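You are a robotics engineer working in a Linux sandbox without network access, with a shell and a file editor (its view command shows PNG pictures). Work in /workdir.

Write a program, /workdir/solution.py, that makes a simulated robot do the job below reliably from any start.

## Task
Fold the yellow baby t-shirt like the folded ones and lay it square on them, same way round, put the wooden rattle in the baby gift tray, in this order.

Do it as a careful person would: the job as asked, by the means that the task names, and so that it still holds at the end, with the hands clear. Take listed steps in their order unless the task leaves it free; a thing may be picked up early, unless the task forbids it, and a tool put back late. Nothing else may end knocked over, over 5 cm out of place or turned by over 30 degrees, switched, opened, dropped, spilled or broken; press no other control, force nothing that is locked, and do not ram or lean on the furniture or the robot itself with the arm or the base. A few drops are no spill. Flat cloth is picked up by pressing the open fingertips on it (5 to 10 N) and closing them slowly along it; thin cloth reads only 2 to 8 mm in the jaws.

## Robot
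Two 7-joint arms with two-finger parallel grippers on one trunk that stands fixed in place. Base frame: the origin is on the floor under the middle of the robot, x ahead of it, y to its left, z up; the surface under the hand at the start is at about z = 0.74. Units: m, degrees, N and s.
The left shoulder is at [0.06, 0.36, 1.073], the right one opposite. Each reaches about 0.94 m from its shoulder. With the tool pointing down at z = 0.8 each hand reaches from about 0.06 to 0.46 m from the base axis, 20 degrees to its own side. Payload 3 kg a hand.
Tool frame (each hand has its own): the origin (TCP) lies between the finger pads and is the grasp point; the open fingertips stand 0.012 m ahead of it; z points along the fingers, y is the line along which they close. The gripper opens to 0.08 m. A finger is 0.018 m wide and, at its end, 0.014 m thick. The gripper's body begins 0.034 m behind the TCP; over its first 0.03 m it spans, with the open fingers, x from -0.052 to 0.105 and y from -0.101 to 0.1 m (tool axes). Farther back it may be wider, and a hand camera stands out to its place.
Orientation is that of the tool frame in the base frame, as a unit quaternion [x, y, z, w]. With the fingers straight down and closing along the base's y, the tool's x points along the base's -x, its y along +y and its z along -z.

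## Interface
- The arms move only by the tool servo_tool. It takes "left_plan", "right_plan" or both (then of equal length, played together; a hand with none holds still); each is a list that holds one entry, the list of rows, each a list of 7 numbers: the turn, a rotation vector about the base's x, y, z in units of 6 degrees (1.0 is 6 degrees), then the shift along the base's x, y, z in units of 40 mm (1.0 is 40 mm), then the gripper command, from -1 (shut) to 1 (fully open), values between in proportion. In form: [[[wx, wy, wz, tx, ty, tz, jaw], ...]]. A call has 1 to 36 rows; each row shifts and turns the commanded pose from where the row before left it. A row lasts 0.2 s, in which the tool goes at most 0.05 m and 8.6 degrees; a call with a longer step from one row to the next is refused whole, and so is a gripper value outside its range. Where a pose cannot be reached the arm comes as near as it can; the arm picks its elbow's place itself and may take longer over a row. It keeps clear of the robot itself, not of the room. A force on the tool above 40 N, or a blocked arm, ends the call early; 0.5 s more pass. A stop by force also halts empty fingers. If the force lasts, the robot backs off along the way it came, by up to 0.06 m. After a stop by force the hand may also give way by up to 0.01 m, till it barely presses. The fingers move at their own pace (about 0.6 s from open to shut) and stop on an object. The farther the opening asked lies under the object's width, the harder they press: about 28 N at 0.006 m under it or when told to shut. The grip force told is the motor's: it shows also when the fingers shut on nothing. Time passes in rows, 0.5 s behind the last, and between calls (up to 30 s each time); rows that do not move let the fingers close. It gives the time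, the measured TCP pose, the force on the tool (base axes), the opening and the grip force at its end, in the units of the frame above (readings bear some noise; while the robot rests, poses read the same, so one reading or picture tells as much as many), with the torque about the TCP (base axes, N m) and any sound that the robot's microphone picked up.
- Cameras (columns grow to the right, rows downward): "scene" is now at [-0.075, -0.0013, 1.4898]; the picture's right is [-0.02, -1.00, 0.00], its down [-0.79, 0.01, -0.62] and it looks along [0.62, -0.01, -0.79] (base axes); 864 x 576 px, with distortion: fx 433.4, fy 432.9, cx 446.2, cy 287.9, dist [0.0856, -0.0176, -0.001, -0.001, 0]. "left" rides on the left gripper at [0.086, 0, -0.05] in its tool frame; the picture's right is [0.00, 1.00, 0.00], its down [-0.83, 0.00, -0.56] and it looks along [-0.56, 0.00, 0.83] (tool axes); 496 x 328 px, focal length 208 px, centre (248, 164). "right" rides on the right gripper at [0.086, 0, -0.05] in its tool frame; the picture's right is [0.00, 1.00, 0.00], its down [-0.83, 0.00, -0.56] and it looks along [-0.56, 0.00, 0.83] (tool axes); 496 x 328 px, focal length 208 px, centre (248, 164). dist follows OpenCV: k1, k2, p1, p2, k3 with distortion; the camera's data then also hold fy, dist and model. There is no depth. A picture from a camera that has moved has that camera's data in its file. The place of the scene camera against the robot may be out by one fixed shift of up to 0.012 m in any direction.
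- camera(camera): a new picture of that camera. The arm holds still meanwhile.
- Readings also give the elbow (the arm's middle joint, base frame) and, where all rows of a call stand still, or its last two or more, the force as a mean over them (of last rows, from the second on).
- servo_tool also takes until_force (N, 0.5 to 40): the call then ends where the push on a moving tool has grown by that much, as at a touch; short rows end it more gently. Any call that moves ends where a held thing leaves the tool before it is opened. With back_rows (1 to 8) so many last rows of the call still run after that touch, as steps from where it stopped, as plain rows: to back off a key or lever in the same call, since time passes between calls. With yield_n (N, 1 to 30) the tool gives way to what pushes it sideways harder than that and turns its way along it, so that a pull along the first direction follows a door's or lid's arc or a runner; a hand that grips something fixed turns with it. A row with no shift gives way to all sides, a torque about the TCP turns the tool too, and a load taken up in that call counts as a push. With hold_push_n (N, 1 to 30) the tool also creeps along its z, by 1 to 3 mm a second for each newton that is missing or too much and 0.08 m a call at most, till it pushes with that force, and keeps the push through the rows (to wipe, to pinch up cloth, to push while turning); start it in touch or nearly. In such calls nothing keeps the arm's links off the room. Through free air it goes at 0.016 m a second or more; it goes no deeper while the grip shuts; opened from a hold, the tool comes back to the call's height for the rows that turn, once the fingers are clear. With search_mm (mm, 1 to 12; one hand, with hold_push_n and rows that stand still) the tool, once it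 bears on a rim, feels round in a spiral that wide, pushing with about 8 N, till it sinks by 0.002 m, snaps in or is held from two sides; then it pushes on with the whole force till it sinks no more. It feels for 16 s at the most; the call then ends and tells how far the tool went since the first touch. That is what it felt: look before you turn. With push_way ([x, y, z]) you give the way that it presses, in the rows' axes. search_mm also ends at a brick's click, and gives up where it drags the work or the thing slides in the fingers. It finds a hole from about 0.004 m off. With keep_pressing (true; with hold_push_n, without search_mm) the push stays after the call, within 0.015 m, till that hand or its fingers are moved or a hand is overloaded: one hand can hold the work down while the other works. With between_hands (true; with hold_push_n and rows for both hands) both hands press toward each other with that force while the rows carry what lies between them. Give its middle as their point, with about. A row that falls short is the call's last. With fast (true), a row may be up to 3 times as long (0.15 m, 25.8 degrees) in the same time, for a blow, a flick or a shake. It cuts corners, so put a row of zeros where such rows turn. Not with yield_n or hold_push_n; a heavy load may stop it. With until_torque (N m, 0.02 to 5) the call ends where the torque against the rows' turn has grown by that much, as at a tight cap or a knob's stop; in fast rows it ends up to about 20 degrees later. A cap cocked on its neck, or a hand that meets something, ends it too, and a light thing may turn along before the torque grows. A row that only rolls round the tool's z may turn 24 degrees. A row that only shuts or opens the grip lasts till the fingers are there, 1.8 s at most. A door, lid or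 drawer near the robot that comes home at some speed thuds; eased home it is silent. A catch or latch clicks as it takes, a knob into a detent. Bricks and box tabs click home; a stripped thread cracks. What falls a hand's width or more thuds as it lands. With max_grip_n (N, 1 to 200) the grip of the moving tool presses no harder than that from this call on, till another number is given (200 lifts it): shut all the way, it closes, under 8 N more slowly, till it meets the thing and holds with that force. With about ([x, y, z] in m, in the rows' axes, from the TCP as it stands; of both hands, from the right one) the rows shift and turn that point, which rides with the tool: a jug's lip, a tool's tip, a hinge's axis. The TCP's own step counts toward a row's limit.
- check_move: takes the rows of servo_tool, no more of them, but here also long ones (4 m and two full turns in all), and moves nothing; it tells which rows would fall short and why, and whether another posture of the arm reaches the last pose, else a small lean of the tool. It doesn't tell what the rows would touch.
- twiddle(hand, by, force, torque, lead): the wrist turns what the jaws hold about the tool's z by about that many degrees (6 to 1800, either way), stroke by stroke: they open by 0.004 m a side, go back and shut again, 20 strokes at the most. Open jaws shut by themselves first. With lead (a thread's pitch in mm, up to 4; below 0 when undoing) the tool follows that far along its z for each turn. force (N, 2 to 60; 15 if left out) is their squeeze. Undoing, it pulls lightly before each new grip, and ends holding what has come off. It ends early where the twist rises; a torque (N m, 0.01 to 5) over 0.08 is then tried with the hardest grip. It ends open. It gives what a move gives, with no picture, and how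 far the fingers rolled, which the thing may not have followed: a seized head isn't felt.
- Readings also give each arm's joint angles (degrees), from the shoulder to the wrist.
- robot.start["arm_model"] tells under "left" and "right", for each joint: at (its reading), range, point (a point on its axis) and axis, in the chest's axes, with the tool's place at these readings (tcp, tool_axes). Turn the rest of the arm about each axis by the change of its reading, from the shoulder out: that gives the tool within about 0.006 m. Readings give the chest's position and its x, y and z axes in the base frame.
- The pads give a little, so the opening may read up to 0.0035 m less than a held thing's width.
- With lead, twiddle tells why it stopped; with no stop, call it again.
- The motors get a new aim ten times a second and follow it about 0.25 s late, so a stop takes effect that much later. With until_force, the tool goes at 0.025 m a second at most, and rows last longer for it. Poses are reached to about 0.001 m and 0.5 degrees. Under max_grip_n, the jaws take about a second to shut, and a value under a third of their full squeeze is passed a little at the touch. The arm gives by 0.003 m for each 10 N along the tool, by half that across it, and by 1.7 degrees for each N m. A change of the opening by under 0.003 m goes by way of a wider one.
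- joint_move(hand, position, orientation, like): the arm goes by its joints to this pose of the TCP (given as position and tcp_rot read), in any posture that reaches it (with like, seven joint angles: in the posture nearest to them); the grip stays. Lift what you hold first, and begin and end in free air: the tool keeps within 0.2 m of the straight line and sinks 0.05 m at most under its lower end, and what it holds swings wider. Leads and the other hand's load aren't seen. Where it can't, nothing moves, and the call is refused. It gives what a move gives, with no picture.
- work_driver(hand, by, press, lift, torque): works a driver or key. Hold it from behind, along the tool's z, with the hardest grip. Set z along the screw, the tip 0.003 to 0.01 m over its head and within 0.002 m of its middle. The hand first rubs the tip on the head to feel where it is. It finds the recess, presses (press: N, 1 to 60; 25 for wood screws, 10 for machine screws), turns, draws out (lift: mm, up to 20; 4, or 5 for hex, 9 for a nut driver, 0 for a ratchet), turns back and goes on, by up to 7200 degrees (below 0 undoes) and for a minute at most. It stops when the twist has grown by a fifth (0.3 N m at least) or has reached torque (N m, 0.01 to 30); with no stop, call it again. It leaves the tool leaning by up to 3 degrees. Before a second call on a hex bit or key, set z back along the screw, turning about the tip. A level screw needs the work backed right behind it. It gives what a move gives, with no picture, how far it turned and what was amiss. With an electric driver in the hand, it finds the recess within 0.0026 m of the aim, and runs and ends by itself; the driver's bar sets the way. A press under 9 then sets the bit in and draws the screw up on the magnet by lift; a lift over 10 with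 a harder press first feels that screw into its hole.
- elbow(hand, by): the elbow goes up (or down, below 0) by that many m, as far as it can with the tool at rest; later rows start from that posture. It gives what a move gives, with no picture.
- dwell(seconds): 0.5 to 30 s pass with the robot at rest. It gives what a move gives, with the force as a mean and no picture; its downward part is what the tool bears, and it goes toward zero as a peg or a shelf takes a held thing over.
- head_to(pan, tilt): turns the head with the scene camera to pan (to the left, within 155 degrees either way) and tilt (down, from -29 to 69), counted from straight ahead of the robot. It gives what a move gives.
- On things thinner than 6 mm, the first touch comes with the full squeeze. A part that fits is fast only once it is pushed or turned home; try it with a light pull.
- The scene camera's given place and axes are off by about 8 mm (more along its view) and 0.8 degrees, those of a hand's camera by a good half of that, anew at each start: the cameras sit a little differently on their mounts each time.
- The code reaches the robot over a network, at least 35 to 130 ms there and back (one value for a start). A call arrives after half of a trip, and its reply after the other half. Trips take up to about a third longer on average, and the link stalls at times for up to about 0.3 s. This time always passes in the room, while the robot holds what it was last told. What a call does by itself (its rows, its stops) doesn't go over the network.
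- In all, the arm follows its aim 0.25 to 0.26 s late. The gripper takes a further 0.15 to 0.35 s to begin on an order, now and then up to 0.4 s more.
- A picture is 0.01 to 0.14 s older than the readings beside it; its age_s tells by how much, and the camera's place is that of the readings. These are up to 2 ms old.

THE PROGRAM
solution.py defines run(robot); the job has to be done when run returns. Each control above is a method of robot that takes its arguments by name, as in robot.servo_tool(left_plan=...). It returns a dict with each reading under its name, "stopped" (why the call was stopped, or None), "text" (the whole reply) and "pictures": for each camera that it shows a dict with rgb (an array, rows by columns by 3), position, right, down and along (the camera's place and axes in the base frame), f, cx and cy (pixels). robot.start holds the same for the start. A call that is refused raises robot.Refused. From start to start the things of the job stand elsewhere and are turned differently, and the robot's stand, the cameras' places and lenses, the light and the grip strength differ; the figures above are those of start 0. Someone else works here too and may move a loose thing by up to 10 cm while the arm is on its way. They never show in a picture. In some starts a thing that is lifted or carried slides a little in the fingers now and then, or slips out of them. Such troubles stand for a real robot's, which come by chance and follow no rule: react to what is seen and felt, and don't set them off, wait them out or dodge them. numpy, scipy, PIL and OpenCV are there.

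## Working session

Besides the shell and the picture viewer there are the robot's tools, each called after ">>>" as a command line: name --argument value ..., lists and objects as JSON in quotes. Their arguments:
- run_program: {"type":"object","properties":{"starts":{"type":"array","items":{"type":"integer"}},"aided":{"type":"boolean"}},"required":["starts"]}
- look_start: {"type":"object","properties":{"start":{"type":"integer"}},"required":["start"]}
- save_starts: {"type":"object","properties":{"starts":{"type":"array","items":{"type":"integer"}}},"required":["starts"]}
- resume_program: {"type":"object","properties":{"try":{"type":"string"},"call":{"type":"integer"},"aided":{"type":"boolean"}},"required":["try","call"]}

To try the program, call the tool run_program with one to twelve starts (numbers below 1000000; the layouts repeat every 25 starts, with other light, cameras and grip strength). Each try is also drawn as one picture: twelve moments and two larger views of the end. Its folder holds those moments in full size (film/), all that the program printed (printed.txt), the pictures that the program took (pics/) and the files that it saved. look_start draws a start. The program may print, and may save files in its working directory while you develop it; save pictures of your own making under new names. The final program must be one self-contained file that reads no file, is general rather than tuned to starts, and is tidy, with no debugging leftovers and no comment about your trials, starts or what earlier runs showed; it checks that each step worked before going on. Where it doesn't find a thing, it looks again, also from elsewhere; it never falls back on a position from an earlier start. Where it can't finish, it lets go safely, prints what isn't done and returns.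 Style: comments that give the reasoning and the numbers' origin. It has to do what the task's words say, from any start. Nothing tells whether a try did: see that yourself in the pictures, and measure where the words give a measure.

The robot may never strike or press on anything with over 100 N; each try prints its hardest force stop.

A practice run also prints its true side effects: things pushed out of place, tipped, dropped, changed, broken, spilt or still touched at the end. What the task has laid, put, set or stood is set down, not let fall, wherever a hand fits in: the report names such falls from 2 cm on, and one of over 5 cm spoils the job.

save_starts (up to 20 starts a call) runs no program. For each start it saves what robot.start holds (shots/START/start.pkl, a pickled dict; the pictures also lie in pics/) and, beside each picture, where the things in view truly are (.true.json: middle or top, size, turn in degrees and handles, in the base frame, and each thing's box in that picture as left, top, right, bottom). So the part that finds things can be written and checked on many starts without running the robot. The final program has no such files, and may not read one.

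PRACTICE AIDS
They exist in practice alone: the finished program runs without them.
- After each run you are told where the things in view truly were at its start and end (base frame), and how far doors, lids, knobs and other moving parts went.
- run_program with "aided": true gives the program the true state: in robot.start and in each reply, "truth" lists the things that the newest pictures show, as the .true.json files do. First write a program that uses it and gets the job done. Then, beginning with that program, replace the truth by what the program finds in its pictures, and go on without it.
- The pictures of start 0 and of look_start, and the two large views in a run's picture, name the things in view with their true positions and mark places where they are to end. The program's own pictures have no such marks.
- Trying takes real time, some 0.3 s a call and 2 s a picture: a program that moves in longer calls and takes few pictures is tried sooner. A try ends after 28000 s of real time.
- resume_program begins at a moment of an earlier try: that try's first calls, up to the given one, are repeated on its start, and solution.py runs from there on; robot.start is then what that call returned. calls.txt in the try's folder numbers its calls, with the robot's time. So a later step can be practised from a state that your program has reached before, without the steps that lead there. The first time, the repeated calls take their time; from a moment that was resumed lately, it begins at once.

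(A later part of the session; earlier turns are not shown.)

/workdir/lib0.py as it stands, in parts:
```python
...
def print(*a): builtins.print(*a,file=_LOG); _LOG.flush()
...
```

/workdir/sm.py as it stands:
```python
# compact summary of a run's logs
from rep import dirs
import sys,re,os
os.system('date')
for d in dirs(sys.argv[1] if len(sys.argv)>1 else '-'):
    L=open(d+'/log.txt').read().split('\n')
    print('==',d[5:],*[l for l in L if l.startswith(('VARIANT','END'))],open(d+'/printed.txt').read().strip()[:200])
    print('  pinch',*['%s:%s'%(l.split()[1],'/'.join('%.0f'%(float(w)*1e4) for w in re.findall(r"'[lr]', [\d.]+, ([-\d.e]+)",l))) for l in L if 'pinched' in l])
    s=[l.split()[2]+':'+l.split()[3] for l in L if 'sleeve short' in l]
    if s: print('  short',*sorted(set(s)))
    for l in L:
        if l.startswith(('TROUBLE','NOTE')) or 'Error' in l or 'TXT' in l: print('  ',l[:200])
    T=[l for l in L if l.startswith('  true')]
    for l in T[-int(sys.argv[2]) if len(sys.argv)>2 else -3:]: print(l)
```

>>> run_program --starts '[25,26,27,28,29,30,31,32,33,34,35,36]' --aided true

```text
start 25: the program ran to its end; ended at 373 s after 174 calls; force stops 0; side effects: none; picture: runs/047_start25/film.png
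truly, at the start (base frame, m): yellow baby t-shirt middle [0.489, -0.143, 0.761], its own corners (two of the hem, then the upper outer ends) [[0.415, -0.211, 0.742], [0.467, -0.204, 0.761], [0.567, -0.237, 0.743], [0.467, -0.045, 0.741]], the middle of its top edge [0.569, -0.186, 0.748], 26% lying open; wooden rattle middle [0.734, 0.141, 0.76], turned -70.0 degrees; tray top [0.482, 0.197, 0.745], turned -91.0 degrees; long lavender rose middle [0.696, 0.368, 0.754], turned 180.0 degrees; folded baby t-shirt middle [0.537, 0.195, 0.775], turned -90.0 degrees; folded baby t-shirt middle [0.537, 0.194, 0.755], turned -91.0 degrees; short lavender rose middle [0.574, 0.412, 0.754], turned 0.0 degrees; long lavender rose middle [0.696, 0.457, 0.754], turned 180.0 degrees; baby gift tray middle [0.482, 0.197, 0.751], turned -91.0 degrees; short lavender rose middle [0.574, 0.502, 0.754], turned 0.0 degrees; short lavender rose middle [0.575, 0.562, 0.754], turned 0.0 degrees; handle peg middle [0.565, -0.531, 0.771], turned -90.0 degrees; short lavender rose middle [0.575, 0.622, 0.754], turned 0.0 degrees; peg block middle [0.565, -0.555, 0.757], turned -90.0 degrees; handle peg middle [0.565, -0.579, 0.771], turned -90.0 degrees
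truly, at the end (base frame, m): yellow baby t-shirt middle [0.525, 0.194, 0.801], its own corners (two of the hem, then the upper outer ends) [[0.614, 0.243, 0.795], [0.575, 0.133, 0.803], [0.549, 0.238, 0.802], [0.547, 0.141, 0.808]], the middle of its top edge [0.613, 0.183, 0.787], 26% lying open; wooden rattle middle [0.734, 0.141, 0.76], turned -70.0 degrees; handle peg middle [0.565, -0.531, 0.771], turned -90.0 degrees; handle peg middle [0.565, -0.579, 0.771], turned -90.0 degrees; long lavender rose middle [0.696, 0.457, 0.754], turned 180.0 degrees; peg block middle [0.565, -0.555, 0.757], turned -90.0 degrees; long lavender rose middle [0.696, 0.368, 0.754], turned 180.0 degrees; eight-sided vase middle [0.55, 0.74, 0.84], turned -68.0 degrees; short divider middle [0.675, -0.555, 0.768], turned 0.0 degrees; short lavender rose middle [0.574, 0.502, 0.754], turned 0.0 degrees; short lavender rose middle [0.575, 0.562, 0.754], turned 0.0 degrees; short lavender rose middle [0.574, 0.412, 0.754], turned 0.0 degrees; stem grid middle [0.392, 0.74, 0.774], turned -68.0 degrees; short lavender rose middle [0.575, 0.622, 0.754], turned 0.0 degrees; long divider middle [0.75, -0.519, 0.768], turned 0.0 degrees; short divider middle [0.75, -0.591, 0.768], turned 0.0 degrees
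Not done: the shirt is not folded and stacked, and the rattle is not in the tray (the shirt has been moved).

start 26: the program ran to its end; ended at 964 s after 404 calls; force stops 0; side effects: none; picture: runs/047_start26/film.png
truly, at the start (base frame, m): yellow baby t-shirt middle [0.587, -0.08, 0.761], its own corners (two of the hem, then the upper outer ends) [[0.524, -0.158, 0.742], [0.575, -0.144, 0.761], [0.679, -0.161, 0.743], [0.551, 0.013, 0.741]], the middle of its top edge [0.673, -0.111, 0.748], 27% lying open; wooden rattle middle [0.831, 0.087, 0.76], turned 116.0 degrees; tray top [0.583, 0.189, 0.745], turned -97.0 degrees; folded baby t-shirt middle [0.637, 0.181, 0.775], turned -96.0 degrees; long lavender rose middle [0.796, 0.368, 0.754], turned 180.0 degrees; folded baby t-shirt middle [0.637, 0.176, 0.755], turned -97.0 degrees; baby gift tray middle [0.583, 0.189, 0.751], turned -97.0 degrees; long lavender rose middle [0.796, 0.457, 0.754], turned 180.0 degrees; short lavender rose middle [0.674, 0.412, 0.754], turned 0.0 degrees; short lavender rose middle [0.674, 0.502, 0.754], turned 0.0 degrees; handle peg middle [0.665, -0.531, 0.771], turned -90.0 degrees; short lavender rose middle [0.675, 0.562, 0.754], turned 0.0 degrees; peg block middle [0.665, -0.555, 0.757], turned -90.0 degrees; handle peg middle [0.665, -0.579, 0.771], turned -90.0 degrees
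truly, at the end (base frame, m): yellow baby t-shirt middle [0.562, -0.184, 0.744], its own corners (two of the hem, then the upper outer ends) [[0.708, -0.015, 0.744], [0.764, -0.269, 0.743], [0.522, -0.394, 0.751], [0.431, -0.064, 0.763]], the middle of its top edge [0.409, -0.215, 0.742], 96% lying open; wooden rattle middle [0.831, 0.087, 0.76], turned 116.0 degrees; tray top [0.583, 0.189, 0.745], turned -97.0 degrees; folded baby t-shirt middle [0.637, 0.181, 0.775], turned -96.0 degrees; folded baby t-shirt middle [0.637, 0.176, 0.755], turned -97.0 degrees; baby gift tray middle [0.583, 0.189, 0.751], turned -97.0 degrees; long divider middle [0.85, -0.519, 0.768], turned 0.0 degrees; handle peg middle [0.665, -0.531, 0.771], turned -90.0 degrees; short divider middle [0.775, -0.555, 0.768], turned 0.0 degrees; divider stand middle [0.85, -0.555, 0.749], turned 0.0 degrees; peg block middle [0.665, -0.555, 0.757], turned -90.0 degrees; handle peg middle [0.665, -0.579, 0.771], turned -90.0 degrees; short divider middle [0.925, -0.555, 0.768], turned 0.0 degrees; short divider middle [0.85, -0.591, 0.768], turned 0.0 degrees; long lavender rose middle [0.796, 0.368, 0.754], turned 180.0 degrees

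start 27: the program ran to its end; ended at 820 s after 362 calls; force stops 0; side effects: none; picture: runs/047_start27/film.png
truly, at the start (base frame, m): yellow baby t-shirt middle [0.453, 0.011, 0.761], its own corners (two of the hem, then the upper outer ends) [[0.389, -0.066, 0.742], [0.44, -0.053, 0.761], [0.544, -0.071, 0.743], [0.418, 0.105, 0.741]], the middle of its top edge [0.539, -0.02, 0.748], 26% lying open; wooden rattle middle [0.784, 0.337, 0.76], turned -87.0 degrees; tray top [0.482, 0.29, 0.745], turned -82.0 degrees; folded baby t-shirt middle [0.536, 0.296, 0.775], turned -81.0 degrees; folded baby t-shirt middle [0.538, 0.302, 0.755], turned -82.0 degrees; long lavender rose middle [0.646, 0.518, 0.754], turned 180.0 degrees; short lavender rose middle [0.524, 0.562, 0.754], turned 0.0 degrees; baby gift tray middle [0.482, 0.29, 0.751], turned -82.0 degrees; long lavender rose middle [0.646, 0.607, 0.754], turned 180.0 degrees; short lavender rose middle [0.524, 0.652, 0.754], turned 0.0 degrees; short lavender rose middle [0.524, 0.712, 0.754], turned 0.0 degrees; handle peg middle [0.515, -0.381, 0.771], turned -90.0 degrees
truly, at the end (base frame, m): yellow baby t-shirt middle [0.521, 0.291, 0.798], its own corners (two of the hem, then the upper outer ends) [[0.609, 0.35, 0.794], [0.605, 0.29, 0.798], [0.539, 0.327, 0.803], [0.546, 0.248, 0.798]], the middle of its top edge [0.601, 0.291, 0.801], 27% lying open; wooden rattle middle [0.358, 0.27, 0.765], turned -82.0 degrees; tray top [0.482, 0.29, 0.745], turned -82.0 degrees; handle peg middle [0.515, -0.429, 0.771], turned -90.0 degrees; long lavender rose middle [0.646, 0.518, 0.754], turned 180.0 degrees; handle peg middle [0.515, -0.381, 0.771], turned -90.0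 degrees; peg block middle [0.515, -0.405, 0.757], turned -90.0 degrees; long lavender rose middle [0.646, 0.607, 0.754], turned 180.0 degrees; short lavender rose middle [0.524, 0.562, 0.754], turned 0.0 degrees; short divider middle [0.625, -0.405, 0.768], turned 0.0 degrees; folded baby t-shirt middle [0.536, 0.296, 0.775], turned -81.0 degrees; folded baby t-shirt middle [0.538, 0.302, 0.755], turned -82.0 degrees; short lavender rose middle [0.524, 0.652, 0.754], turned 0.0 degrees; baby gift tray middle [0.482, 0.29, 0.751], turned -82.0 degrees; short divider middle [0.7, -0.441, 0.768], turned 0.0 degrees; short lavender rose middle [0.524, 0.712, 0.754], turned 0.0 degrees

start 28: the program ran to its end; ended at 916 s after 404 calls; force stops 0; side effects: none; picture: runs/047_start28/film.png
truly, at the start (base frame, m): yellow baby t-shirt middle [0.539, -0.177, 0.761], its own corners (two of the hem, then the upper outer ends) [[0.479, -0.258, 0.742], [0.529, -0.241, 0.761], [0.634, -0.255, 0.743], [0.499, -0.085, 0.741]], the middle of its top edge [0.626, -0.204, 0.748], 27% lying open; wooden rattle middle [0.826, 0.136, 0.76], turned 147.0 degrees; tray top [0.482, 0.084, 0.745], turned -96.0 degrees; long lavender rose middle [0.696, 0.268, 0.754], turned 180.0 degrees; short lavender rose middle [0.574, 0.312, 0.754], turned 0.0 degrees; folded baby t-shirt middle [0.536, 0.077, 0.775], turned -95.0 degrees; long lavender rose middle [0.696, 0.357, 0.754], turned 180.0 degrees; folded baby t-shirt middle [0.536, 0.073, 0.755], turned -96.0 degrees; short lavender rose middle [0.574, 0.402, 0.754], turned 0.0 degrees; baby gift tray middle [0.482, 0.084, 0.751], turned -96.0 degrees; short lavender rose middle [0.574, 0.462, 0.754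], turned 0.0 degrees; short lavender rose middle [0.575, 0.522, 0.754], turned 0.0 degrees
truly, at the end (base frame, m): yellow baby t-shirt middle [0.512, -0.275, 0.743], its own corners (two of the hem, then the upper outer ends) [[0.653, -0.106, 0.747], [0.705, -0.352, 0.751], [0.487, -0.491, 0.75], [0.377, -0.111, 0.741]], the middle of its top edge [0.364, -0.321, 0.742], 97% lying open; wooden rattle middle [0.826, 0.136, 0.76], turned 147.0 degrees; tray top [0.482, 0.084, 0.745], turned -96.0 degrees; handle peg middle [0.565, -0.631, 0.771], turned -90.0 degrees; peg block middle [0.565, -0.655, 0.757], turned -90.0 degrees; handle peg middle [0.565, -0.679, 0.771], turned -90.0 degrees; short divider middle [0.675, -0.655, 0.768], turned 0.0 degrees; eight-sided vase middle [0.55, 0.64, 0.84], turned -68.0 degrees; long divider middle [0.75, -0.619, 0.768], turned 0.0 degrees; divider stand middle [0.75, -0.655, 0.749], turned 0.0 degrees; stem grid middle [0.392, 0.64, 0.774], turned -68.0 degrees; short divider middle [0.75, -0.691, 0.768], turned 0.0 degrees; long lavender rose middle [0.696, 0.357, 0.754], turned 180.0 degrees; short lavender rose middle [0.575, 0.522, 0.754], turned 0.0 degrees; short lavender rose middle [0.574, 0.462, 0.754], turned 0.0 degrees; short divider middle [0.825, -0.655, 0.768], turned 0.0 degrees

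start 29: the program ran to its end; ended at 429 s after 204 calls; force stops 0; side effects: none; picture: runs/047_start29/film.png
truly, at the start (base frame, m): yellow baby t-shirt middle [0.494, -0.116, 0.761], its own corners (two of the hem, then the upper outer ends) [[0.41, -0.171, 0.742], [0.463, -0.173, 0.761], [0.556, -0.222, 0.743], [0.49, -0.016, 0.741]], the middle of its top edge [0.567, -0.172, 0.748], 27% lying open; wooden rattle middle [0.783, 0.171, 0.76], turned 179.0 degrees; tray top [0.476, 0.18, 0.745], turned -86.0 degrees; folded baby t-shirt middle [0.531, 0.182, 0.775], turned -86.0 degrees; folded baby t-shirt middle [0.533, 0.185, 0.755], turned -87.0 degrees; baby gift tray middle [0.476, 0.18, 0.751], turned -86.0 degrees; long lavender rose middle [0.696, 0.368, 0.754], turned 180.0 degrees; long lavender rose middle [0.696, 0.457, 0.754], turned 180.0 degrees; short lavender rose middle [0.574, 0.412, 0.754], turned 0.0 degrees; handle peg middle [0.565, -0.531, 0.771], turned -90.0 degrees
truly, at the end (base frame, m): yellow baby t-shirt middle [0.516, 0.184, 0.799], its own corners (two of the hem, then the upper outer ends) [[0.595, 0.233, 0.799], [0.6, 0.147, 0.792], [0.55, 0.228, 0.806], [0.555, 0.148, 0.801]], the middle of its top edge [0.599, 0.191, 0.796], 26% lying open; wooden rattle middle [0.353, 0.18, 0.765], turned 94.0 degrees; handle peg middle [0.565, -0.531, 0.771], turned -90.0 degrees; handle peg middle [0.565, -0.579, 0.771], turned -90.0 degrees; long lavender rose middle [0.696, 0.457, 0.754], turned 180.0 degrees; peg block middle [0.565, -0.555, 0.757], turned -90.0 degrees; long lavender rose middle [0.696, 0.368, 0.754], turned 180.0 degrees; eight-sided vase middle [0.55, 0.74, 0.84], turned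 -68.0 degrees; short divider middle [0.675, -0.555, 0.768], turned 0.0 degrees; short lavender rose middle [0.574, 0.502, 0.754], turned 0.0 degrees; short lavender rose middle [0.575, 0.562, 0.754], turned 0.0 degrees; short lavender rose middle [0.574, 0.412, 0.754], turned 0.0 degrees; stem grid middle [0.392, 0.74, 0.774], turned -68.0 degrees; short lavender rose middle [0.575, 0.622, 0.754], turned 0.0 degrees; long divider middle [0.75, -0.519, 0.768], turned 0.0 degrees; short divider middle [0.75, -0.591, 0.768], turned 0.0 degrees

start 30: the program ran to its end; ended at 326 s after 155 calls; force stops 0; side effects: none; picture: runs/047_start30/film.png
truly, at the start (base frame, m): yellow baby t-shirt middle [0.516, -0.098, 0.762], its own corners (two of the hem, then the upper outer ends) [[0.433, -0.16, 0.742], [0.488, -0.157, 0.76], [0.585, -0.201, 0.743], [0.505, 0.001, 0.755]], the middle of its top edge [0.591, -0.153, 0.749], 26% lying open; wooden rattle middle [0.8, 0.051, 0.76], turned 61.0 degrees; tray top [0.47, 0.103, 0.745], turned -70.0 degrees; folded baby t-shirt middle [0.522, 0.121, 0.775], turned -69.0 degrees; folded baby t-shirt middle [0.522, 0.127, 0.755], turned -70.0 degrees; long lavender rose middle [0.646, 0.318, 0.754], turned 180.0 degrees; baby gift tray middle [0.47, 0.103, 0.751], turned -70.0 degrees; long lavender rose middle [0.646, 0.407, 0.754], turned 180.0 degrees; handle peg middle [0.515, -0.581, 0.771], turned -90.0 degrees; short lavender rose middle [0.524, 0.362, 0.754], turned 0.0 degrees; long divider middle [0.7, -0.569, 0.768], turned 0.0 degrees; peg block middle [0.515, -0.605, 0.757], turned -90.0 degrees; short divider middle [0.625, -0.605, 0.768], turned 0.0 degrees; handle peg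 middle [0.515, -0.629, 0.771], turned -90.0 degrees; short lavender rose middle [0.524, 0.452, 0.754], turned 0.0 degrees
truly, at the end (base frame, m): yellow baby t-shirt middle [0.507, 0.125, 0.799], its own corners (two of the hem, then the upper outer ends) [[0.559, 0.184, 0.787], [0.582, 0.089, 0.79], [0.515, 0.185, 0.807], [0.568, 0.128, 0.791]], the middle of its top edge [0.599, 0.144, 0.787], 28% lying open; wooden rattle middle [0.358, 0.053, 0.761], turned -76.0 degrees; handle peg middle [0.515, -0.581, 0.771], turned -90.0 degrees; handle peg middle [0.515, -0.629, 0.771], turned -90.0 degrees; eight-sided vase middle [0.5, 0.69, 0.84], turned -68.0 degrees; long lavender rose middle [0.646, 0.407, 0.754], turned 180.0 degrees; peg block middle [0.515, -0.605, 0.757], turned -90.0 degrees; short lavender rose middle [0.525, 0.512, 0.754], turned 0.0 degrees; short lavender rose middle [0.524, 0.452, 0.754], turned 0.0 degrees; short divider middle [0.625, -0.605, 0.768], turned 0.0 degrees; short lavender rose middle [0.525, 0.572, 0.754], turned 0.0 degrees; long lavender rose middle [0.646, 0.318, 0.754], turned 180.0 degrees; stem grid middle [0.342, 0.69, 0.774], turned -68.0 degrees; short lavender rose middle [0.524, 0.362, 0.754], turned 0.0 degrees; long divider middle [0.7, -0.569, 0.768], turned 0.0 degrees; short divider middle [0.7, -0.641, 0.768], turned 0.0 degrees

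start 31: the program ran to its end; ended at 587 s after 264 calls; force stops 0; side effects: none; picture: runs/047_start31/film.png
truly, at the start (base frame, m): yellow baby t-shirt middle [0.467, -0.232, 0.761], its own corners (two of the hem, then the upper outer ends) [[0.44, -0.328, 0.742], [0.481, -0.295, 0.761], [0.583, -0.27, 0.743], [0.397, -0.16, 0.741]], the middle of its top edge [0.558, -0.226, 0.748], 27% lying open; wooden rattle middle [0.739, 0.199, 0.76], turned 69.0 degrees; tray top [0.463, 0.083, 0.745], turned -86.0 degrees; folded baby t-shirt middle [0.518, 0.085, 0.775], turned -86.0 degrees; folded baby t-shirt middle [0.52, 0.088, 0.755], turned -87.0 degrees; long lavender rose middle [0.646, 0.318, 0.754], turned 180.0 degrees; baby gift tray middle [0.463, 0.083, 0.751], turned -86.0 degrees; short lavender rose middle [0.524, 0.362, 0.754], turned 0.0 degrees; long lavender rose middle [0.646, 0.407, 0.754], turned 180.0 degrees; short lavender rose middle [0.524, 0.452, 0.754], turned 0.0 degrees; short lavender rose middle [0.525, 0.512, 0.754], turned 0.0 degrees; handle peg middle [0.515, -0.581, 0.771], turned -90.0 degrees
truly, at the end (base frame, m): yellow baby t-shirt middle [0.507, 0.084, 0.799], its own corners (two of the hem, then the upper outer ends) [[0.576, 0.112, 0.792], [0.578, 0.038, 0.791], [0.537, 0.121, 0.802], [0.538, 0.036, 0.797]], the middle of its top edge [0.599, 0.093, 0.787], 27% lying open; wooden rattle middle [0.337, 0.085, 0.765], turned 95.0 degrees; tray top [0.463, 0.083, 0.745], turned -86.0 degrees; handle peg middle [0.515, -0.581, 0.771], turned -90.0 degrees; handle peg middle [0.515, -0.629, 0.771], turned -90.0 degrees; eight-sided vase middle [0.5, 0.69, 0.84], turned -68.0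 degrees; long lavender rose middle [0.646, 0.407, 0.754], turned 180.0 degrees; peg block middle [0.515, -0.605, 0.757], turned -90.0 degrees; short lavender rose middle [0.525, 0.512, 0.754], turned 0.0 degrees; short lavender rose middle [0.524, 0.452, 0.754], turned 0.0 degrees; short lavender rose middle [0.525, 0.572, 0.754], turned 0.0 degrees; short divider middle [0.625, -0.605, 0.768], turned 0.0 degrees; long lavender rose middle [0.646, 0.318, 0.754], turned 180.0 degrees; stem grid middle [0.342, 0.69, 0.774], turned -68.0 degrees; short lavender rose middle [0.524, 0.362, 0.754], turned 0.0 degrees; long divider middle [0.7, -0.569, 0.768], turned 0.0 degrees

start 32: the program ran to its end; ended at 347 s after 165 calls; force stops 0; side effects: none; picture: runs/047_start32/film.png
truly, at the start (base frame, m): yellow baby t-shirt middle [0.407, -0.243, 0.761], its own corners (two of the hem, then the upper outer ends) [[0.346, -0.323, 0.742], [0.397, -0.307, 0.761], [0.501, -0.322, 0.743], [0.369, -0.151, 0.741]], the middle of its top edge [0.494, -0.271, 0.748], 27% lying open; wooden rattle middle [0.759, 0.045, 0.76], turned 145.0 degrees; tray top [0.451, 0.044, 0.745], turned -87.0 degrees; short lavender rose middle [0.524, 0.262, 0.754], turned 0.0 degrees; folded baby t-shirt middle [0.506, 0.045, 0.775], turned -87.0 degrees; long lavender rose middle [0.646, 0.218, 0.754], turned 180.0 degrees; folded baby t-shirt middle [0.508, 0.047, 0.755], turned -88.0 degrees; short lavender rose middle [0.524, 0.352, 0.754], turned 0.0 degrees; long lavender rose middle [0.646, 0.307, 0.754], turned 180.0 degrees; baby gift tray middle [0.451, 0.044, 0.751], turned -87.0 degrees; handle peg middle [0.515, -0.681, 0.771], turned -90.0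 degrees; short lavender rose middle [0.524, 0.412, 0.754], turned 0.0 degrees; peg block middle [0.515, -0.705, 0.757], turned -90.0 degrees; handle peg middle [0.515, -0.729, 0.771], turned -90.0 degrees; short lavender rose middle [0.524, 0.472, 0.754], turned 0.0 degrees; short divider middle [0.625, -0.705, 0.768], turned 0.0 degrees
truly, at the end (base frame, m): yellow baby t-shirt middle [0.497, 0.041, 0.801], its own corners (two of the hem, then the upper outer ends) [[0.574, 0.076, 0.79], [0.56, 0.014, 0.801], [0.503, 0.046, 0.807], [0.536, 0.008, 0.804]], the middle of its top edge [0.589, 0.049, 0.787], 28% lying open; wooden rattle middle [0.328, 0.047, 0.765], turned 93.0 degrees; eight-sided vase middle [0.5, 0.59, 0.84], turned -67.0 degrees; stem grid middle [0.342, 0.59, 0.774], turned -67.0 degrees; handle peg middle [0.515, -0.681, 0.771], turned -90.0 degrees; short lavender rose middle [0.524, 0.472, 0.754], turned 0.0 degrees; short lavender rose middle [0.524, 0.412, 0.754], turned 0.0 degrees; long lavender rose middle [0.646, 0.307, 0.754], turned 180.0 degrees; handle peg middle [0.515, -0.729, 0.771], turned -90.0 degrees; peg block middle [0.515, -0.705, 0.757], turned -90.0 degrees; short lavender rose middle [0.524, 0.352, 0.754], turned 0.0 degrees; short divider middle [0.625, -0.705, 0.768], turned 0.0 degrees; bow collar middle [0.68, 0.59, 0.755], turned 90.0 degrees; long lavender rose middle [0.646, 0.218, 0.754], turned 180.0 degrees; long divider middle [0.7, -0.669, 0.768], turned 0.0 degrees; short lavender rose middle [0.524, 0.262, 0.754], turned 0.0 degrees

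start 33: the program ran to its end; ended at 321 s after 156 calls; force stops 0; side effects: none; picture: runs/047_start33/film.png
truly, at the start (base frame, m): yellow baby t-shirt middle [0.508, -0.05, 0.761], its own corners (two of the hem, then the upper outer ends) [[0.429, -0.112, 0.742], [0.481, -0.11, 0.761], [0.579, -0.151, 0.743], [0.496, 0.049, 0.741]], the middle of its top edge [0.585, -0.101, 0.748], 27% lying open; wooden rattle middle [0.76, 0.211, 0.76], turned -73.0 degrees; tray top [0.44, 0.212, 0.745], turned -104.0 degrees; long lavender rose middle [0.646, 0.418, 0.754], turned 180.0 degrees; short lavender rose middle [0.524, 0.462, 0.754], turned 0.0 degrees; folded baby t-shirt middle [0.493, 0.197, 0.775], turned -103.0 degrees; long lavender rose middle [0.646, 0.507, 0.754], turned 180.0 degrees; folded baby t-shirt middle [0.492, 0.189, 0.755], turned -104.0 degrees; baby gift tray middle [0.44, 0.212, 0.751], turned -104.0 degrees; short lavender rose middle [0.525, 0.552, 0.754], turned 0.0 degrees; short lavender rose middle [0.525, 0.612, 0.754], turned 0.0 degrees; short lavender rose middle [0.525, 0.672, 0.754], turned 0.0 degrees; handle peg middle [0.515, -0.481, 0.771], turned -90.0 degrees
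truly, at the end (base frame, m): yellow baby t-shirt middle [0.482, 0.193, 0.8], its own corners (two of the hem, then the upper outer ends) [[0.571, 0.224, 0.792], [0.525, 0.139, 0.801], [0.524, 0.221, 0.813], [0.497, 0.136, 0.803]], the middle of its top edge [0.558, 0.155, 0.787], 27% lying open; wooden rattle middle [0.319, 0.24, 0.765], turned -104.0 degrees; handle peg middle [0.515, -0.481, 0.771], turned -90.0 degrees; handle peg middle [0.515, -0.529, 0.771], turned -90.0 degrees; long lavender rose middle [0.646, 0.507, 0.754], turned 180.0 degrees; peg block middle [0.515, -0.505, 0.757], turned -90.0 degrees; long lavender rose middle [0.646, 0.418, 0.754], turned 180.0 degrees; short divider middle [0.625, -0.505, 0.768], turned 0.0 degrees; short lavender rose middle [0.524, 0.462, 0.754], turned 0.0 degrees; short lavender rose middle [0.525, 0.552, 0.754], turned 0.0 degrees; short lavender rose middle [0.525, 0.612, 0.754], turned 0.0 degrees; eight-sided vase middle [0.5, 0.79, 0.84], turned -68.0 degrees; long divider middle [0.7, -0.469, 0.768], turned 0.0 degrees; short divider middle [0.7, -0.541, 0.768], turned 0.0 degrees; short lavender rose middle [0.525, 0.672, 0.754], turned 0.0 degrees; divider stand middle [0.7, -0.505, 0.749], turned 0.0 degrees

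start 34: the program ran to its end; ended at 326 s after 160 calls; force stops 0; side effects: none; picture: runs/047_start34/film.png
truly, at the start (base frame, m): yellow baby t-shirt middle [0.462, -0.128, 0.761], its own corners (two of the hem, then the upper outer ends) [[0.383, -0.191, 0.742], [0.436, -0.188, 0.761], [0.534, -0.228, 0.743], [0.447, -0.03, 0.741]], the middle of its top edge [0.539, -0.177, 0.748], 27% lying open; wooden rattle middle [0.735, 0.072, 0.76], turned 179.0 degrees; tray top [0.423, 0.119, 0.745], turned -91.0 degrees; short lavender rose middle [0.524, 0.362, 0.754], turned 0.0 degrees; long lavender rose middle [0.646, 0.318, 0.754], turned 180.0 degrees; short lavender rose middle [0.524, 0.452, 0.754], turned 0.0 degrees; long lavender rose middle [0.646, 0.407, 0.754], turned 180.0 degrees; folded baby t-shirt middle [0.477, 0.116, 0.775], turned -91.0 degrees; short lavender rose middle [0.525, 0.512, 0.754], turned 0.0 degrees; folded baby t-shirt middle [0.477, 0.116, 0.755], turned -92.0 degrees; short lavender rose middle [0.525, 0.572, 0.754], turned 0.0 degrees; baby gift tray middle [0.423, 0.119, 0.751], turned -91.0 degrees; handle peg middle [0.515, -0.581, 0.771], turned -90.0 degrees
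truly, at the end (base frame, m): yellow baby t-shirt middle [0.464, 0.116, 0.798], its own corners (two of the hem, then the upper outer ends) [[0.552, 0.168, 0.796], [0.538, 0.071, 0.793], [0.5, 0.147, 0.802], [0.49, 0.068, 0.799]], the middle of its top edge [0.552, 0.118, 0.787], 27% lying open; wooden rattle middle [0.3, 0.133, 0.765], turned 87.0 degrees; handle peg middle [0.515, -0.581, 0.771], turned -90.0 degrees; eight-sided vase middle [0.5, 0.69, 0.84], turned -68.0 degrees; handle peg middle [0.515, -0.629, 0.771], turned -90.0 degrees; long lavender rose middle [0.646, 0.407, 0.754], turned 180.0 degrees; peg block middle [0.515, -0.605, 0.757], turned -90.0 degrees; short lavender rose middle [0.525, 0.512, 0.754], turned 0.0 degrees; short lavender rose middle [0.524, 0.452, 0.754], turned 0.0 degrees; short lavender rose middle [0.525, 0.572, 0.754], turned 0.0 degrees; short divider middle [0.625, -0.605, 0.768], turned 0.0 degrees; long lavender rose middle [0.646, 0.318, 0.754], turned 180.0 degrees; stem grid middle [0.342, 0.69, 0.774], turned -68.0 degrees; short lavender rose middle [0.524, 0.362, 0.754], turned 0.0 degrees; long divider middle [0.7, -0.569, 0.768], turned 0.0 degrees; short divider middle [0.7, -0.641, 0.768], turned 0.0 degrees

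start 35: the program ran to its end; ended at 323 s after 157 calls; force stops 0; side effects: none; picture: runs/047_start35/film.png
truly, at the start (base frame, m): yellow baby t-shirt middle [0.424, -0.129, 0.761], its own corners (two of the hem, then the upper outer ends) [[0.362, -0.208, 0.742], [0.413, -0.193, 0.761], [0.517, -0.209, 0.743], [0.387, -0.036, 0.741]], the middle of its top edge [0.51, -0.159, 0.748], 27% lying open; wooden rattle middle [0.777, 0.127, 0.76], turned 122.0 degrees; tray top [0.492, 0.13, 0.745], turned -93.0 degrees; folded baby t-shirt middle [0.546, 0.126, 0.775], turned -92.0 degrees; folded baby t-shirt middle [0.546, 0.124, 0.755], turned -93.0 degrees; baby gift tray middle [0.492, 0.13, 0.751], turned -93.0 degrees; long lavender rose middle [0.646, 0.318, 0.754], turned 180.0 degrees; short lavender rose middle [0.524, 0.362, 0.754], turned 0.0 degrees; long lavender rose middle [0.646, 0.407, 0.754], turned 180.0 degrees; short lavender rose middle [0.524, 0.452, 0.754], turned 0.0 degrees; handle peg middle [0.515, -0.581, 0.771], turned -90.0 degrees
truly, at the end (base frame, m): yellow baby t-shirt middle [0.532, 0.13, 0.798], its own corners (two of the hem, then the upper outer ends) [[0.605, 0.175, 0.795], [0.599, 0.106, 0.8], [0.573, 0.158, 0.798], [0.568, 0.101, 0.795]], the middle of its top edge [0.619, 0.116, 0.788], 28% lying open; wooden rattle middle [0.777, 0.127, 0.76], turned 122.0 degrees; handle peg middle [0.515, -0.581, 0.771], turned -90.0 degrees; eight-sided vase middle [0.5, 0.69, 0.84], turned -68.0 degrees; handle peg middle [0.515, -0.629, 0.771], turned -90.0 degrees; long lavender rose middle [0.646, 0.407, 0.754], turned 180.0 degrees; peg block middle [0.515, -0.605, 0.757], turned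 -90.0 degrees; short lavender rose middle [0.525, 0.512, 0.754], turned 0.0 degrees; short lavender rose middle [0.524, 0.452, 0.754], turned 0.0 degrees; short lavender rose middle [0.525, 0.572, 0.754], turned 0.0 degrees; short divider middle [0.625, -0.605, 0.768], turned 0.0 degrees; long lavender rose middle [0.646, 0.318, 0.754], turned 180.0 degrees; stem grid middle [0.342, 0.69, 0.774], turned -68.0 degrees; short lavender rose middle [0.524, 0.362, 0.754], turned 0.0 degrees; long divider middle [0.7, -0.569, 0.768], turned 0.0 degrees; short divider middle [0.7, -0.641, 0.768], turned 0.0 degrees
Not done: the shirt is not folded and stacked, and the rattle is not in the tray (the shirt has been moved).

start 36: the program ran to its end; ended at 1000 s after 431 calls; force stops 0; side effects: none; picture: runs/047_start36/film.png
truly, at the start (base frame, m): yellow baby t-shirt middle [0.514, -0.185, 0.761], its own corners (two of the hem, then the upper outer ends) [[0.451, -0.263, 0.742], [0.502, -0.249, 0.761], [0.606, -0.266, 0.743], [0.478, -0.092, 0.741]], the middle of its top edge [0.6, -0.215, 0.748], 27% lying open; wooden rattle middle [0.744, 0.128, 0.76], turned -97.0 degrees; tray top [0.474, 0.055, 0.745], turned -92.0 degrees; folded baby t-shirt middle [0.528, 0.051, 0.775], turned -92.0 degrees; folded baby t-shirt middle [0.528, 0.05, 0.755], turned -93.0 degrees; baby gift tray middle [0.474, 0.055, 0.751], turned -92.0 degrees; long lavender rose middle [0.696, 0.268, 0.754], turned 180.0 degrees; short lavender rose middle [0.574, 0.312, 0.754], turned 0.0 degrees; long lavender rose middle [0.696, 0.357, 0.754], turned 180.0 degrees; short lavender rose middle [0.574, 0.402, 0.754], turned 0.0 degrees
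truly, at the end (base frame, m): yellow baby t-shirt middle [0.514, 0.051, 0.8], its own corners (two of the hem, then the upper outer ends) [[0.592, 0.078, 0.787], [0.575, 0.003, 0.788], [0.558, 0.085, 0.808], [0.538, 0.011, 0.799]], the middle of its top edge [0.601, 0.05, 0.788], 28% lying open; wooden rattle middle [0.35, 0.054, 0.765], turned -93.0 degrees; eight-sided vase middle [0.55, 0.64, 0.84], turned -68.0 degrees; stem grid middle [0.392, 0.64, 0.774], turned -68.0 degrees; handle peg middle [0.565, -0.631, 0.771], turned -90.0 degrees; long lavender rose middle [0.696, 0.357, 0.754], turned 180.0 degrees; handle peg middle [0.565, -0.679, 0.771], turned -90.0 degrees; peg block middle [0.565, -0.655, 0.757], turned -90.0 degrees; short lavender rose middle [0.575, 0.522, 0.754], turned 0.0 degrees; short lavender rose middle [0.574, 0.462, 0.754], turned 0.0 degrees; short lavender rose middle [0.574, 0.402, 0.754], turned 0.0 degrees; long lavender rose middle [0.696, 0.268, 0.754], turned 180.0 degrees; short divider middle [0.675, -0.655, 0.768], turned 0.0 degrees; short lavender rose middle [0.574, 0.312, 0.754], turned 0.0 degrees; long divider middle [0.75, -0.619, 0.768], turned 0.0 degrees; bow collar middle [0.73, 0.64, 0.755], turned 90.0 degrees
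```

```bash
cd /workdir && python3 sm.py 047 1 | grep -v "^  pinch\|^  true" | cut -c1-420 | head -150
```

```text
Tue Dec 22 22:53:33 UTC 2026
== 047_start25 VARIANT 0 END 174 real 951 Not done: the shirt is not folded and stacked, and the rattle is not in the tray (the shirt has been moved).
  short 59:1 74:1 79:-1
   TROUBLE 147  forced
   TROUBLE 155 open_up/shake_out/pinch the shirt has been moved
   TROUBLE 163 open_up/shake_out/pinch the shirt has been moved
   TROUBLE 171 open_up/shake_out/pinch the shirt has been moved
== 047_start26 VARIANT 1 END 404 real 2400 
  short 381:1 386:1 58:1 63:-1
   TROUBLE 104  forced
   TROUBLE 386  the shirt does not come to lie open
     File "solution.py", line 1250, in sc     if _N[0] > 400: raise RuntimeError('enough')                     ^^^^^^^^^^^^^^^^^^^^^^^^^^^^ RuntimeError: enough
== 047_start27 VARIANT 2 END 362 real 2014 
  short 233:1 241:-1 246:1 261:1 269:-1 58:-1
   TROUBLE 83  forced
== 047_start28 VARIANT 3 END 404 real 2319 
  short 110:1 115:-1 120:-1 401:-1 58:1 65:-1 70:1 85:1 90:-1 95:-1
   NOTE slip 184
   TROUBLE 185 carry a hand has lost its hold
   TROUBLE 233  the shirt has come out of shape
     File "solution.py", line 1250, in sc     if _N[0] > 400: raise RuntimeError('enough')                     ^^^^^^^^^^^^^^^^^^^^^^^^^^^^ RuntimeError: enough
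== 047_start29 VARIANT 4 END 204 real 1207 
  short 99:1
   NOTE slip 51
   TROUBLE 52 turn_over a hand has lost its hold
== 047_start30 VARIANT 5 END 155 real 838 
  short 58:-1
   NOTE slip 134
   TROUBLE 135 rattle a hand has lost its hold
== 047_start31 VARIANT 6 END 264 real 1770 
   NOTE slip 36
   TROUBLE 37 open_up/spread a hand has lost its hold
== 047_start32 VARIANT 7 END 165 real 985 
  short 59:-1 77:-1
   NOTE slip 70
   TROUBLE 71 fold_side/turn_in a hand has lost its hold
== 047_start33 VARIANT 8 END 156 real 898 
   NOTE slip 88
   TROUBLE 89 fold_up a hand has lost its hold
== 047_start34 VARIANT 9 END 160 real 944 
   NOTE slip 111
   TROUBLE 112 carry a hand has lost its hold
== 047_start35 VARIANT 10 END 157 real 874 Not done: the shirt is not folded and stacked, and the rattle is not in the tray (the shirt has been moved).
   TROUBLE 130  forced
   TROUBLE 138 open_up/shake_out/pinch the shirt has been moved
   TROUBLE 146 open_up/shake_out/pinch the shirt has been moved
   TROUBLE 154 open_up/shake_out/pinch the shirt has been moved
== 047_start36 VARIANT 11 END 431 real 2474 
  short 365:1
   NOTE slip 110
   TROUBLE 111 carry a hand has lost its hold
   TROUBLE 120  the shirt has come out of shape
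```

```bash
cd /workdir && cat m6.py && cat sm.py && cat t19.py
```

```text
# one column per start: the last overhead picture after each action
from m2 import *
s=int(sys.argv[2]); cols=[]; hs=[]
for d in dirs(sys.argv[1]):
    n=d.split('start')[1]
    if len(sys.argv)>3 and sys.argv[3]!='-' and n not in sys.argv[3].split(','): continue
    D=loadrun(d); b=Frame(*D['job']['bench']); ims={}
    acts=[(int(l.split()[1]),l.split()[2]) for l in open(d+'/log.txt') if l.startswith('>')]
    for p in D['pics']:
        if p['tag'].endswith('hang'):
            x,y=p['P'].pixels(b.at(0.15,0,0.17)); hs.append(cv2.getRectSubPix(p['data']['rgb'][:,:,::-1].copy(),(300,200),(float(x),float(y))))
        if p['cam']!='right' or re.search('survey|open_up|see_stack|rattle|pinch|turn_in',p['tag']) or p['n']<(int(sys.argv[4]) if len(sys.argv)>4 else 35): continue
        im=view(p['P'],b,-0.06,0.40,0.25,0.008,s); a=[x for x in acts if x[0]<p['n']][-1]
        cv2.putText(im,'%s #%d %s'%(n,p['n'],a[1]),(2,12),0,0.4,(255,255,255),1); ims[a]=im
    cols.append(np.vstack(list(ims.values())[:int(sys.argv[5]) if len(sys.argv)>5 else 12]))
H=max(len(c) for c in cols); cv2.imwrite('v/c.jpg',np.hstack([np.pad(c,((0,H-len(c)),(0,1),(0,0))) for c in cols]))
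if hs: cv2.imwrite('v/b.jpg',mont(hs,6))
# compact summary of a run's logs
from rep import dirs
import sys,re,os
os.system('date')
for d in dirs(sys.argv[1] if len(sys.argv)>1 else '-'):
    L=open(d+'/log.txt').read().split('\n')
    print('==',d[5:],*[l for l in L if l.startswith(('VARIANT','END'))],open(d+'/printed.txt').read().strip()[:200])
    print('  pinch',*['%s:%s'%(l.split()[1],'/'.join('%.0f'%(float(w)*1e4) for w in re.findall(r"'[lr]', [\d.]+, ([-\d.e]+)",l))) for l in L if 'pinched' in l])
    s=[l.split()[2]+':'+l.split()[3] for l in L if 'sleeve short' in l]
    if s: print('  short',*sorted(set(s)))
    for l in L:
        if l.startswith(('TROUBLE','NOTE')) or 'Error' in l or 'TXT' in l: print('  ',l[:200])
    T=[l for l in L if l.startswith('  true')]
    for l in T[-int(sys.argv[2]) if len(sys.argv)>2 else -3:]: print(l)
from rep import *
D=loadrun(sys.argv[1]); lo,hi=map(int,sys.argv[2:4]); ims=[]
for p in D['pics']:
    if lo<=p['n']<=hi:
        im=cv2.resize(p['data']['rgb'][:,:,::-1],(480,320)); cv2.putText(im,'%d %s'%(p['n'],p['cam']),(2,14),0,0.5,(255,255,255),1); ims.append(im)
cv2.imwrite('v/c.jpg',mont(ims,4))
```

```bash
cd /workdir && python3 m6.py 047 210 26,27,28,31,36 100 22 && python3 -c "
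import cv2,numpy as np
im=cv2.imread('v/c.jpg'); print(im.shape)
h=im.shape[0]; n=22; r=h//n if h%n==0 else None
half=(h//2//193)*193
a,b=im[:half],im[half:]
H=max(len(a),len(b)); cv2.imwrite('v/c.jpg',np.hstack([np.pad(a,((0,H-len(a)),(0,10),(0,0))),np.pad(b,((0,H-len(b)),(0,0),(0,0)))]))
"
```

```text
(1746, 530, 3)
```

View /workdir/v/c.jpg

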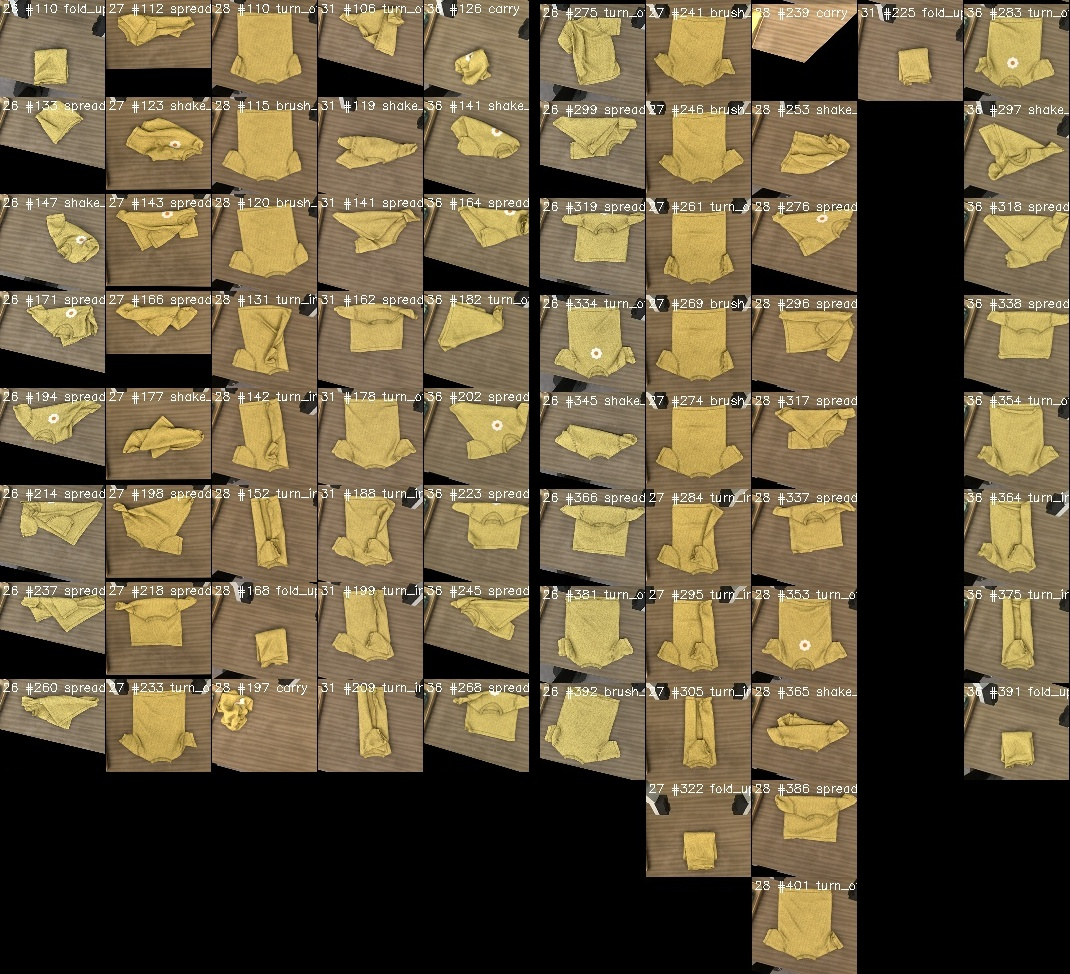

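```bash
cd /workdir && awk '/NOTE slip/{f=1} f' runs/047_start28/log.txt | sed 's/ q\[[^]]*\]//g' | head -70 | cut -c1-210; python3 t19.py runs/047_start28 185 240
```

```text
NOTE slip 184
   . 185 t 386.1 carry | l [ 0.551 -0.041  1.03 ] F[0.0, 0.1, -0.2] w0.0 g0.1
TROUBLE 185 carry a hand has lost its hold
   . 186 t 393.8  | r [ 0.562 -0.156  0.834] F[0.0, -0.1, -0.6] w0.006 g22.2
   . 187 t 397.6  | r [ 0.562 -0.156  0.766] F[0.1, -1.1, 1.8] w0.006 g21.5
   . 188 t 399.1  | l [ 0.551 -0.04   1.03 ] F[-0.3, 0.8, 0.2] w0.03 g0.0 | r [ 0.563 -0.156  0.766] F[0.0, -1.3, 0.8] w0.0303 g0.0
   . 189 t 400.5  | r [ 0.564 -0.156  0.899] F[0.5, -0.2, -1.2] w0.0303 g0.0
   . 190 t 404.0  | l [ 0.551 -0.04   1.03 ] F[0.3, -0.1, -0.5] w0.0798 g0.2 | r [ 0.563 -0.155  0.899] F[-0.3, -0.2, -0.2] w0.0803 g0.0
   . 191 t 408.1  | l [0.45 0.5  1.04] F[0.5, -0.4, -0.7] w0.0798 g0.2
   . 192 t 412.1  | r [ 0.449 -0.501  1.04 ] F[0.4, 0.3, 0.0] w0.0803 g0.1
   . 193 t 414.0 see_shirt | r [ 0.521 -0.328  1.05 ] F[-0.8, -0.4, 0.5] w0.0803 g0.0
  true 194 (201,137,2) (228,130,2) (262,138,1) (263,194,1) (284,93,2) top 0.075 0.24
   . 195 t 416.6 see_shirt
   . 196 t 418.9 see_shirt | r [ 0.631 -0.114  1.051] F[0.5, -0.1, -1.2] w0.0803 g0.0
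  true 197 (201,137,2) (228,130,2) (262,138,1) (263,194,1) (284,93,2) top 0.075 0.24
> 197 carry F(0.474,-0.097,-6.9)
   . 198 t 422.2 carry/see_stack | r [ 0.451 -0.5    1.04 ] F[1.1, -0.1, -0.4] w0.0803 g0.1
   . 200 t 425.4 carry/see_stack | l [0.579 0.075 1.05 ] F[0.4, 0.4, 1.0] w0.0798 g0.1
   . 202 t 429.5 carry/pinch | l [0.604 0.065 0.927] F[1.4, 0.5, 0.7] w0.0347 g0.1 | r [ 0.588 -0.296  0.928] F[-0.4, 0.5, -0.7] w0.0347 g0.0
   . 203 t 431.1 carry/pinch
   . 204 t 432.8 carry/pinch
   . 205 t 434.1 carry/pinch | l [ 0.632 -0.056  0.867] F[0.6, 0.4, 0.8] w0.0347 g0.1 | r [ 0.618 -0.177  0.866] F[-0.8, 0.5, -0.1] w0.0347 g0.1
   . 207 t 435.5 carry/pinch | l [ 0.632 -0.057  0.779] F[0.0, 0.3, 0.3] w0.0347 g0.1 | r [ 0.618 -0.179  0.78 ] F[-0.4, 0.3, 0.0] w0.0347 g0.0
   . 208 t 436.6 carry/pinch | l [ 0.632 -0.057  0.766] F[-0.7, -1.3, 0.1] w0.0347 g0.0 | r [ 0.617 -0.177  0.768] F[0.4, 0.9, 0.5] w0.0347 g0.0
   . 209 t 441.1 carry/pinch | l [ 0.631 -0.062  0.76 ] F[-1.5, 1.5, 8.0] w0.0 g5.9 | r [ 0.617 -0.172  0.758] F[0.0, 0.3, 8.9] w0.0073 g4.9
   . 210 t 443.0 carry/pinch | l [ 0.631 -0.062  0.76 ] F[-2.0, 1.2, 7.9] w0.0 g5.4 | r [ 0.618 -0.172  0.758] F[-0.7, 0.6, 9.2] w0.005 g16.4
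   . 211 t 443.8 carry/pinch | l [ 0.631 -0.061  0.763] F[0.0, -0.3, -0.4] w0.0 g5.9
   . 212 t 445.3 carry/pinch | l [ 0.631 -0.061  0.763] F[0.0, -0.6, 0.5] w0.0138 g0.2
   . 213 t 446.3 carry/pinch | l [ 0.63  -0.061  0.806] F[0.3, -0.2, -0.9] w0.0138 g0.1
   . 214 t 447.4 carry/pinch | l [ 0.628 -0.056  0.78 ] F[-0.2, 0.5, 0.0] w0.0389 g0.0
   . 215 t 448.5 carry/pinch | l [ 0.627 -0.056  0.767] F[0.1, 0.4, -0.1] w0.0389 g0.1
   . 216 t 453.0 carry/pinch | l [ 0.626 -0.061  0.76 ] F[-1.3, 1.0, 8.5] w0.0087 g4.4
   . 217 t 454.9 carry/pinch | l [ 0.626 -0.061  0.76 ] F[-1.2, 1.4, 8.7] w0.0045 g12.6
  pinched 217 ('l', 0.7598, 0.0045, 12.6) ('r', 0.7579, 0.005, 15.8)
   . 218 t 456.0 carry | l [ 0.618 -0.055  0.796] F[0.1, -0.3, 0.8] w0.0039 g11.3 | r [ 0.603 -0.176  0.795] F[0.4, -0.4, -0.2] w0.0048 g15.4
   . 219 t 458.8 carry | l [ 0.533 -0.043  1.01 ] F[0.0, 0.0, -0.8] w0.0039 g12.2 | r [ 0.519 -0.165  1.011] F[0.3, 0.1, -0.8] w0.0048 g15.2
   . 220 t 461.9 carry | l [0.657 0.124 0.92 ] F[-0.4, 0.0, 1.2] w0.0039 g11.0 | r [0.644 0.004 0.92 ] F[-0.3, -0.4, -0.1] w0.0048 g15.2
   . 221 t 463.7 carry | l [0.541 0.138 0.884] F[0.1, -0.4, -0.6] w0.0039 g11.4 | r [0.528 0.016 0.883] F[0.5, 0.6, -0.1] w0.0048 g15.1
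   . 222 t 465.8 carry | l [0.476 0.143 0.814] F[-0.1, -0.2, 0.0] w0.0039 g12.1 | r [0.463 0.023 0.814] F[-0.4, 0.9, 0.6] w0.0048 g15.0
   . 223 t 467.1 carry | l [0.476 0.143 0.814] F[0.0, -0.7, 0.2] w0.0301 g0.1 | r [0.463 0.023 0.814] F[-0.2, 0.5, 0.9] w0.0296 g0.2
   . 224 t 469.1 carry | l [0.459 0.147 0.9  ] F[-0.1, 0.5, -0.9] w0.0304 g0.1 | r [0.445 0.026 0.899] F[0.9, 0.9, -0.2] w0.0296 g0.0
   . 225 t 473.1 carry | r [ 0.451 -0.5    1.042] F[-0.3, 0.1, 0.5] w0.0803 g0.1
   . 226 t 476.9 carry | l [0.578 0.079 1.05 ] F[0.8, 0.1, -0.6] w0.0799 g0.1
  true 227 (78,4,49) (102,-49,21) (17,33,81) (17,108,34) (-18,-49,67) top 0.095 0.34
   . 228 t 480.0 see_shirt | l [0.45  0.498 1.042] F[0.0, -0.9, -0.1] w0.0799 g0.0
   . 229 t 482.9 see_shirt | r [ 0.634 -0.107  1.049] F[-0.1, -1.2, 0.0] w0.0803 g0.0
  true 230 (78,4,49) (102,-49,21) (17,33,81) (17,108,34) (-18,-49,67) top 0.095 0.34
   . 231 t 485.3 see_shirt
   . 232 t 487.4 see_shirt | r [0.58  0.091 1.065] F[-0.5, 0.3, -0.3] w0.0803 g0.1
  true 233 (78,4,49) (102,-49,21) (17,33,81) (17,108,34) (-18,-49,67) top 0.095 0.34
TROUBLE 233  the shirt has come out of shape
   . 234 t 488.7  | l [0.45  0.498 1.041] F[-0.4, -0.3, 0.4] w0.0799 g0.0 | r [0.579 0.09  1.065] F[-0.6, -0.2, -0.4] w0.0803 g0.0
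   . 235 t 491.9  | l [0.45  0.498 1.041] F[0.2, 0.3, 0.0] w0.0801 g0.0 | r [0.579 0.09  1.065] F[-0.2, -0.2, 0.9] w0.0802 g0.0
   . 236 t 495.8  | r [ 0.45 -0.5   1.04] F[0.1, -0.5, 0.4] w0.0802 g0.1
   . 238 t 499.9  | r [0.608 0.087 1.085] F[-0.5, 1.4, 0.3] w0.0802 g0.0
  true 239 (78,4,49) (102,-49,21) (17,33,81) (17,108,34) (-18,-49,67) top 0.095 0.34
> 239 open_up
> 239 shake_out
   . 240 t 501.9 shake_out/pinch | r [0.497 0.127 0.898] F[-0.3, -0.7, -0.9] w0.04 g0.0
   . 242 t 503.1 shake_out/pinch | r [0.498 0.127 0.845] F[0.1, -0.1, -0.3] w0.04 g0.1
   . 243 t 505.9 shake_out/pinch | r [0.497 0.128 0.804] F[0.1, 0.7, 2.7] w0.04 g0.1
   . 244 t 512.3 shake_out/pinch | r [0.497 0.127 0.803] F[-0.9, 1.6, 7.7] w0.0074 g4.4
   . 245 t 513.7 shake_out/pinch | r [0.497 0.127 0.803] F[-1.2, -0.6, 8.2] w0.0042 g11.5
  pinched 245 ('r', 0.803, 0.0042, 11.5)
   . 246 t 518.5 open_up/shake_out | r [ 0.497 -0.229  1.236] F[0.0, 0.1, -0.2] w0.0039 g13.8
   . 247 t 522.0 open_up/shake_out | r [ 0.499 -0.227  1.24 ] F[-0.1, 0.0, -0.4] w0.0039 g14.9
   . 248 t 526.6 open_up/shake_out | r [ 0.559 -0.459  0.771] F[-1.1, 0.0, 1.2] w0.0039 g14.3
   . 249 t 528.7 open_up/shake_out | r [ 0.561 -0.459  0.899] F[-0.3, -0.6, -0.3] w0.0399 g0.0
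   . 250 t 530.7  | r [ 0.631 -0.315  1.051] F[0.0, 0.4, 0.0] w0.0798 g0.1
  true 251 (245,49,6) (72,111,6) (194,13,10) (238,-128,15) (229,-130,2) top 0.047 0.47
```

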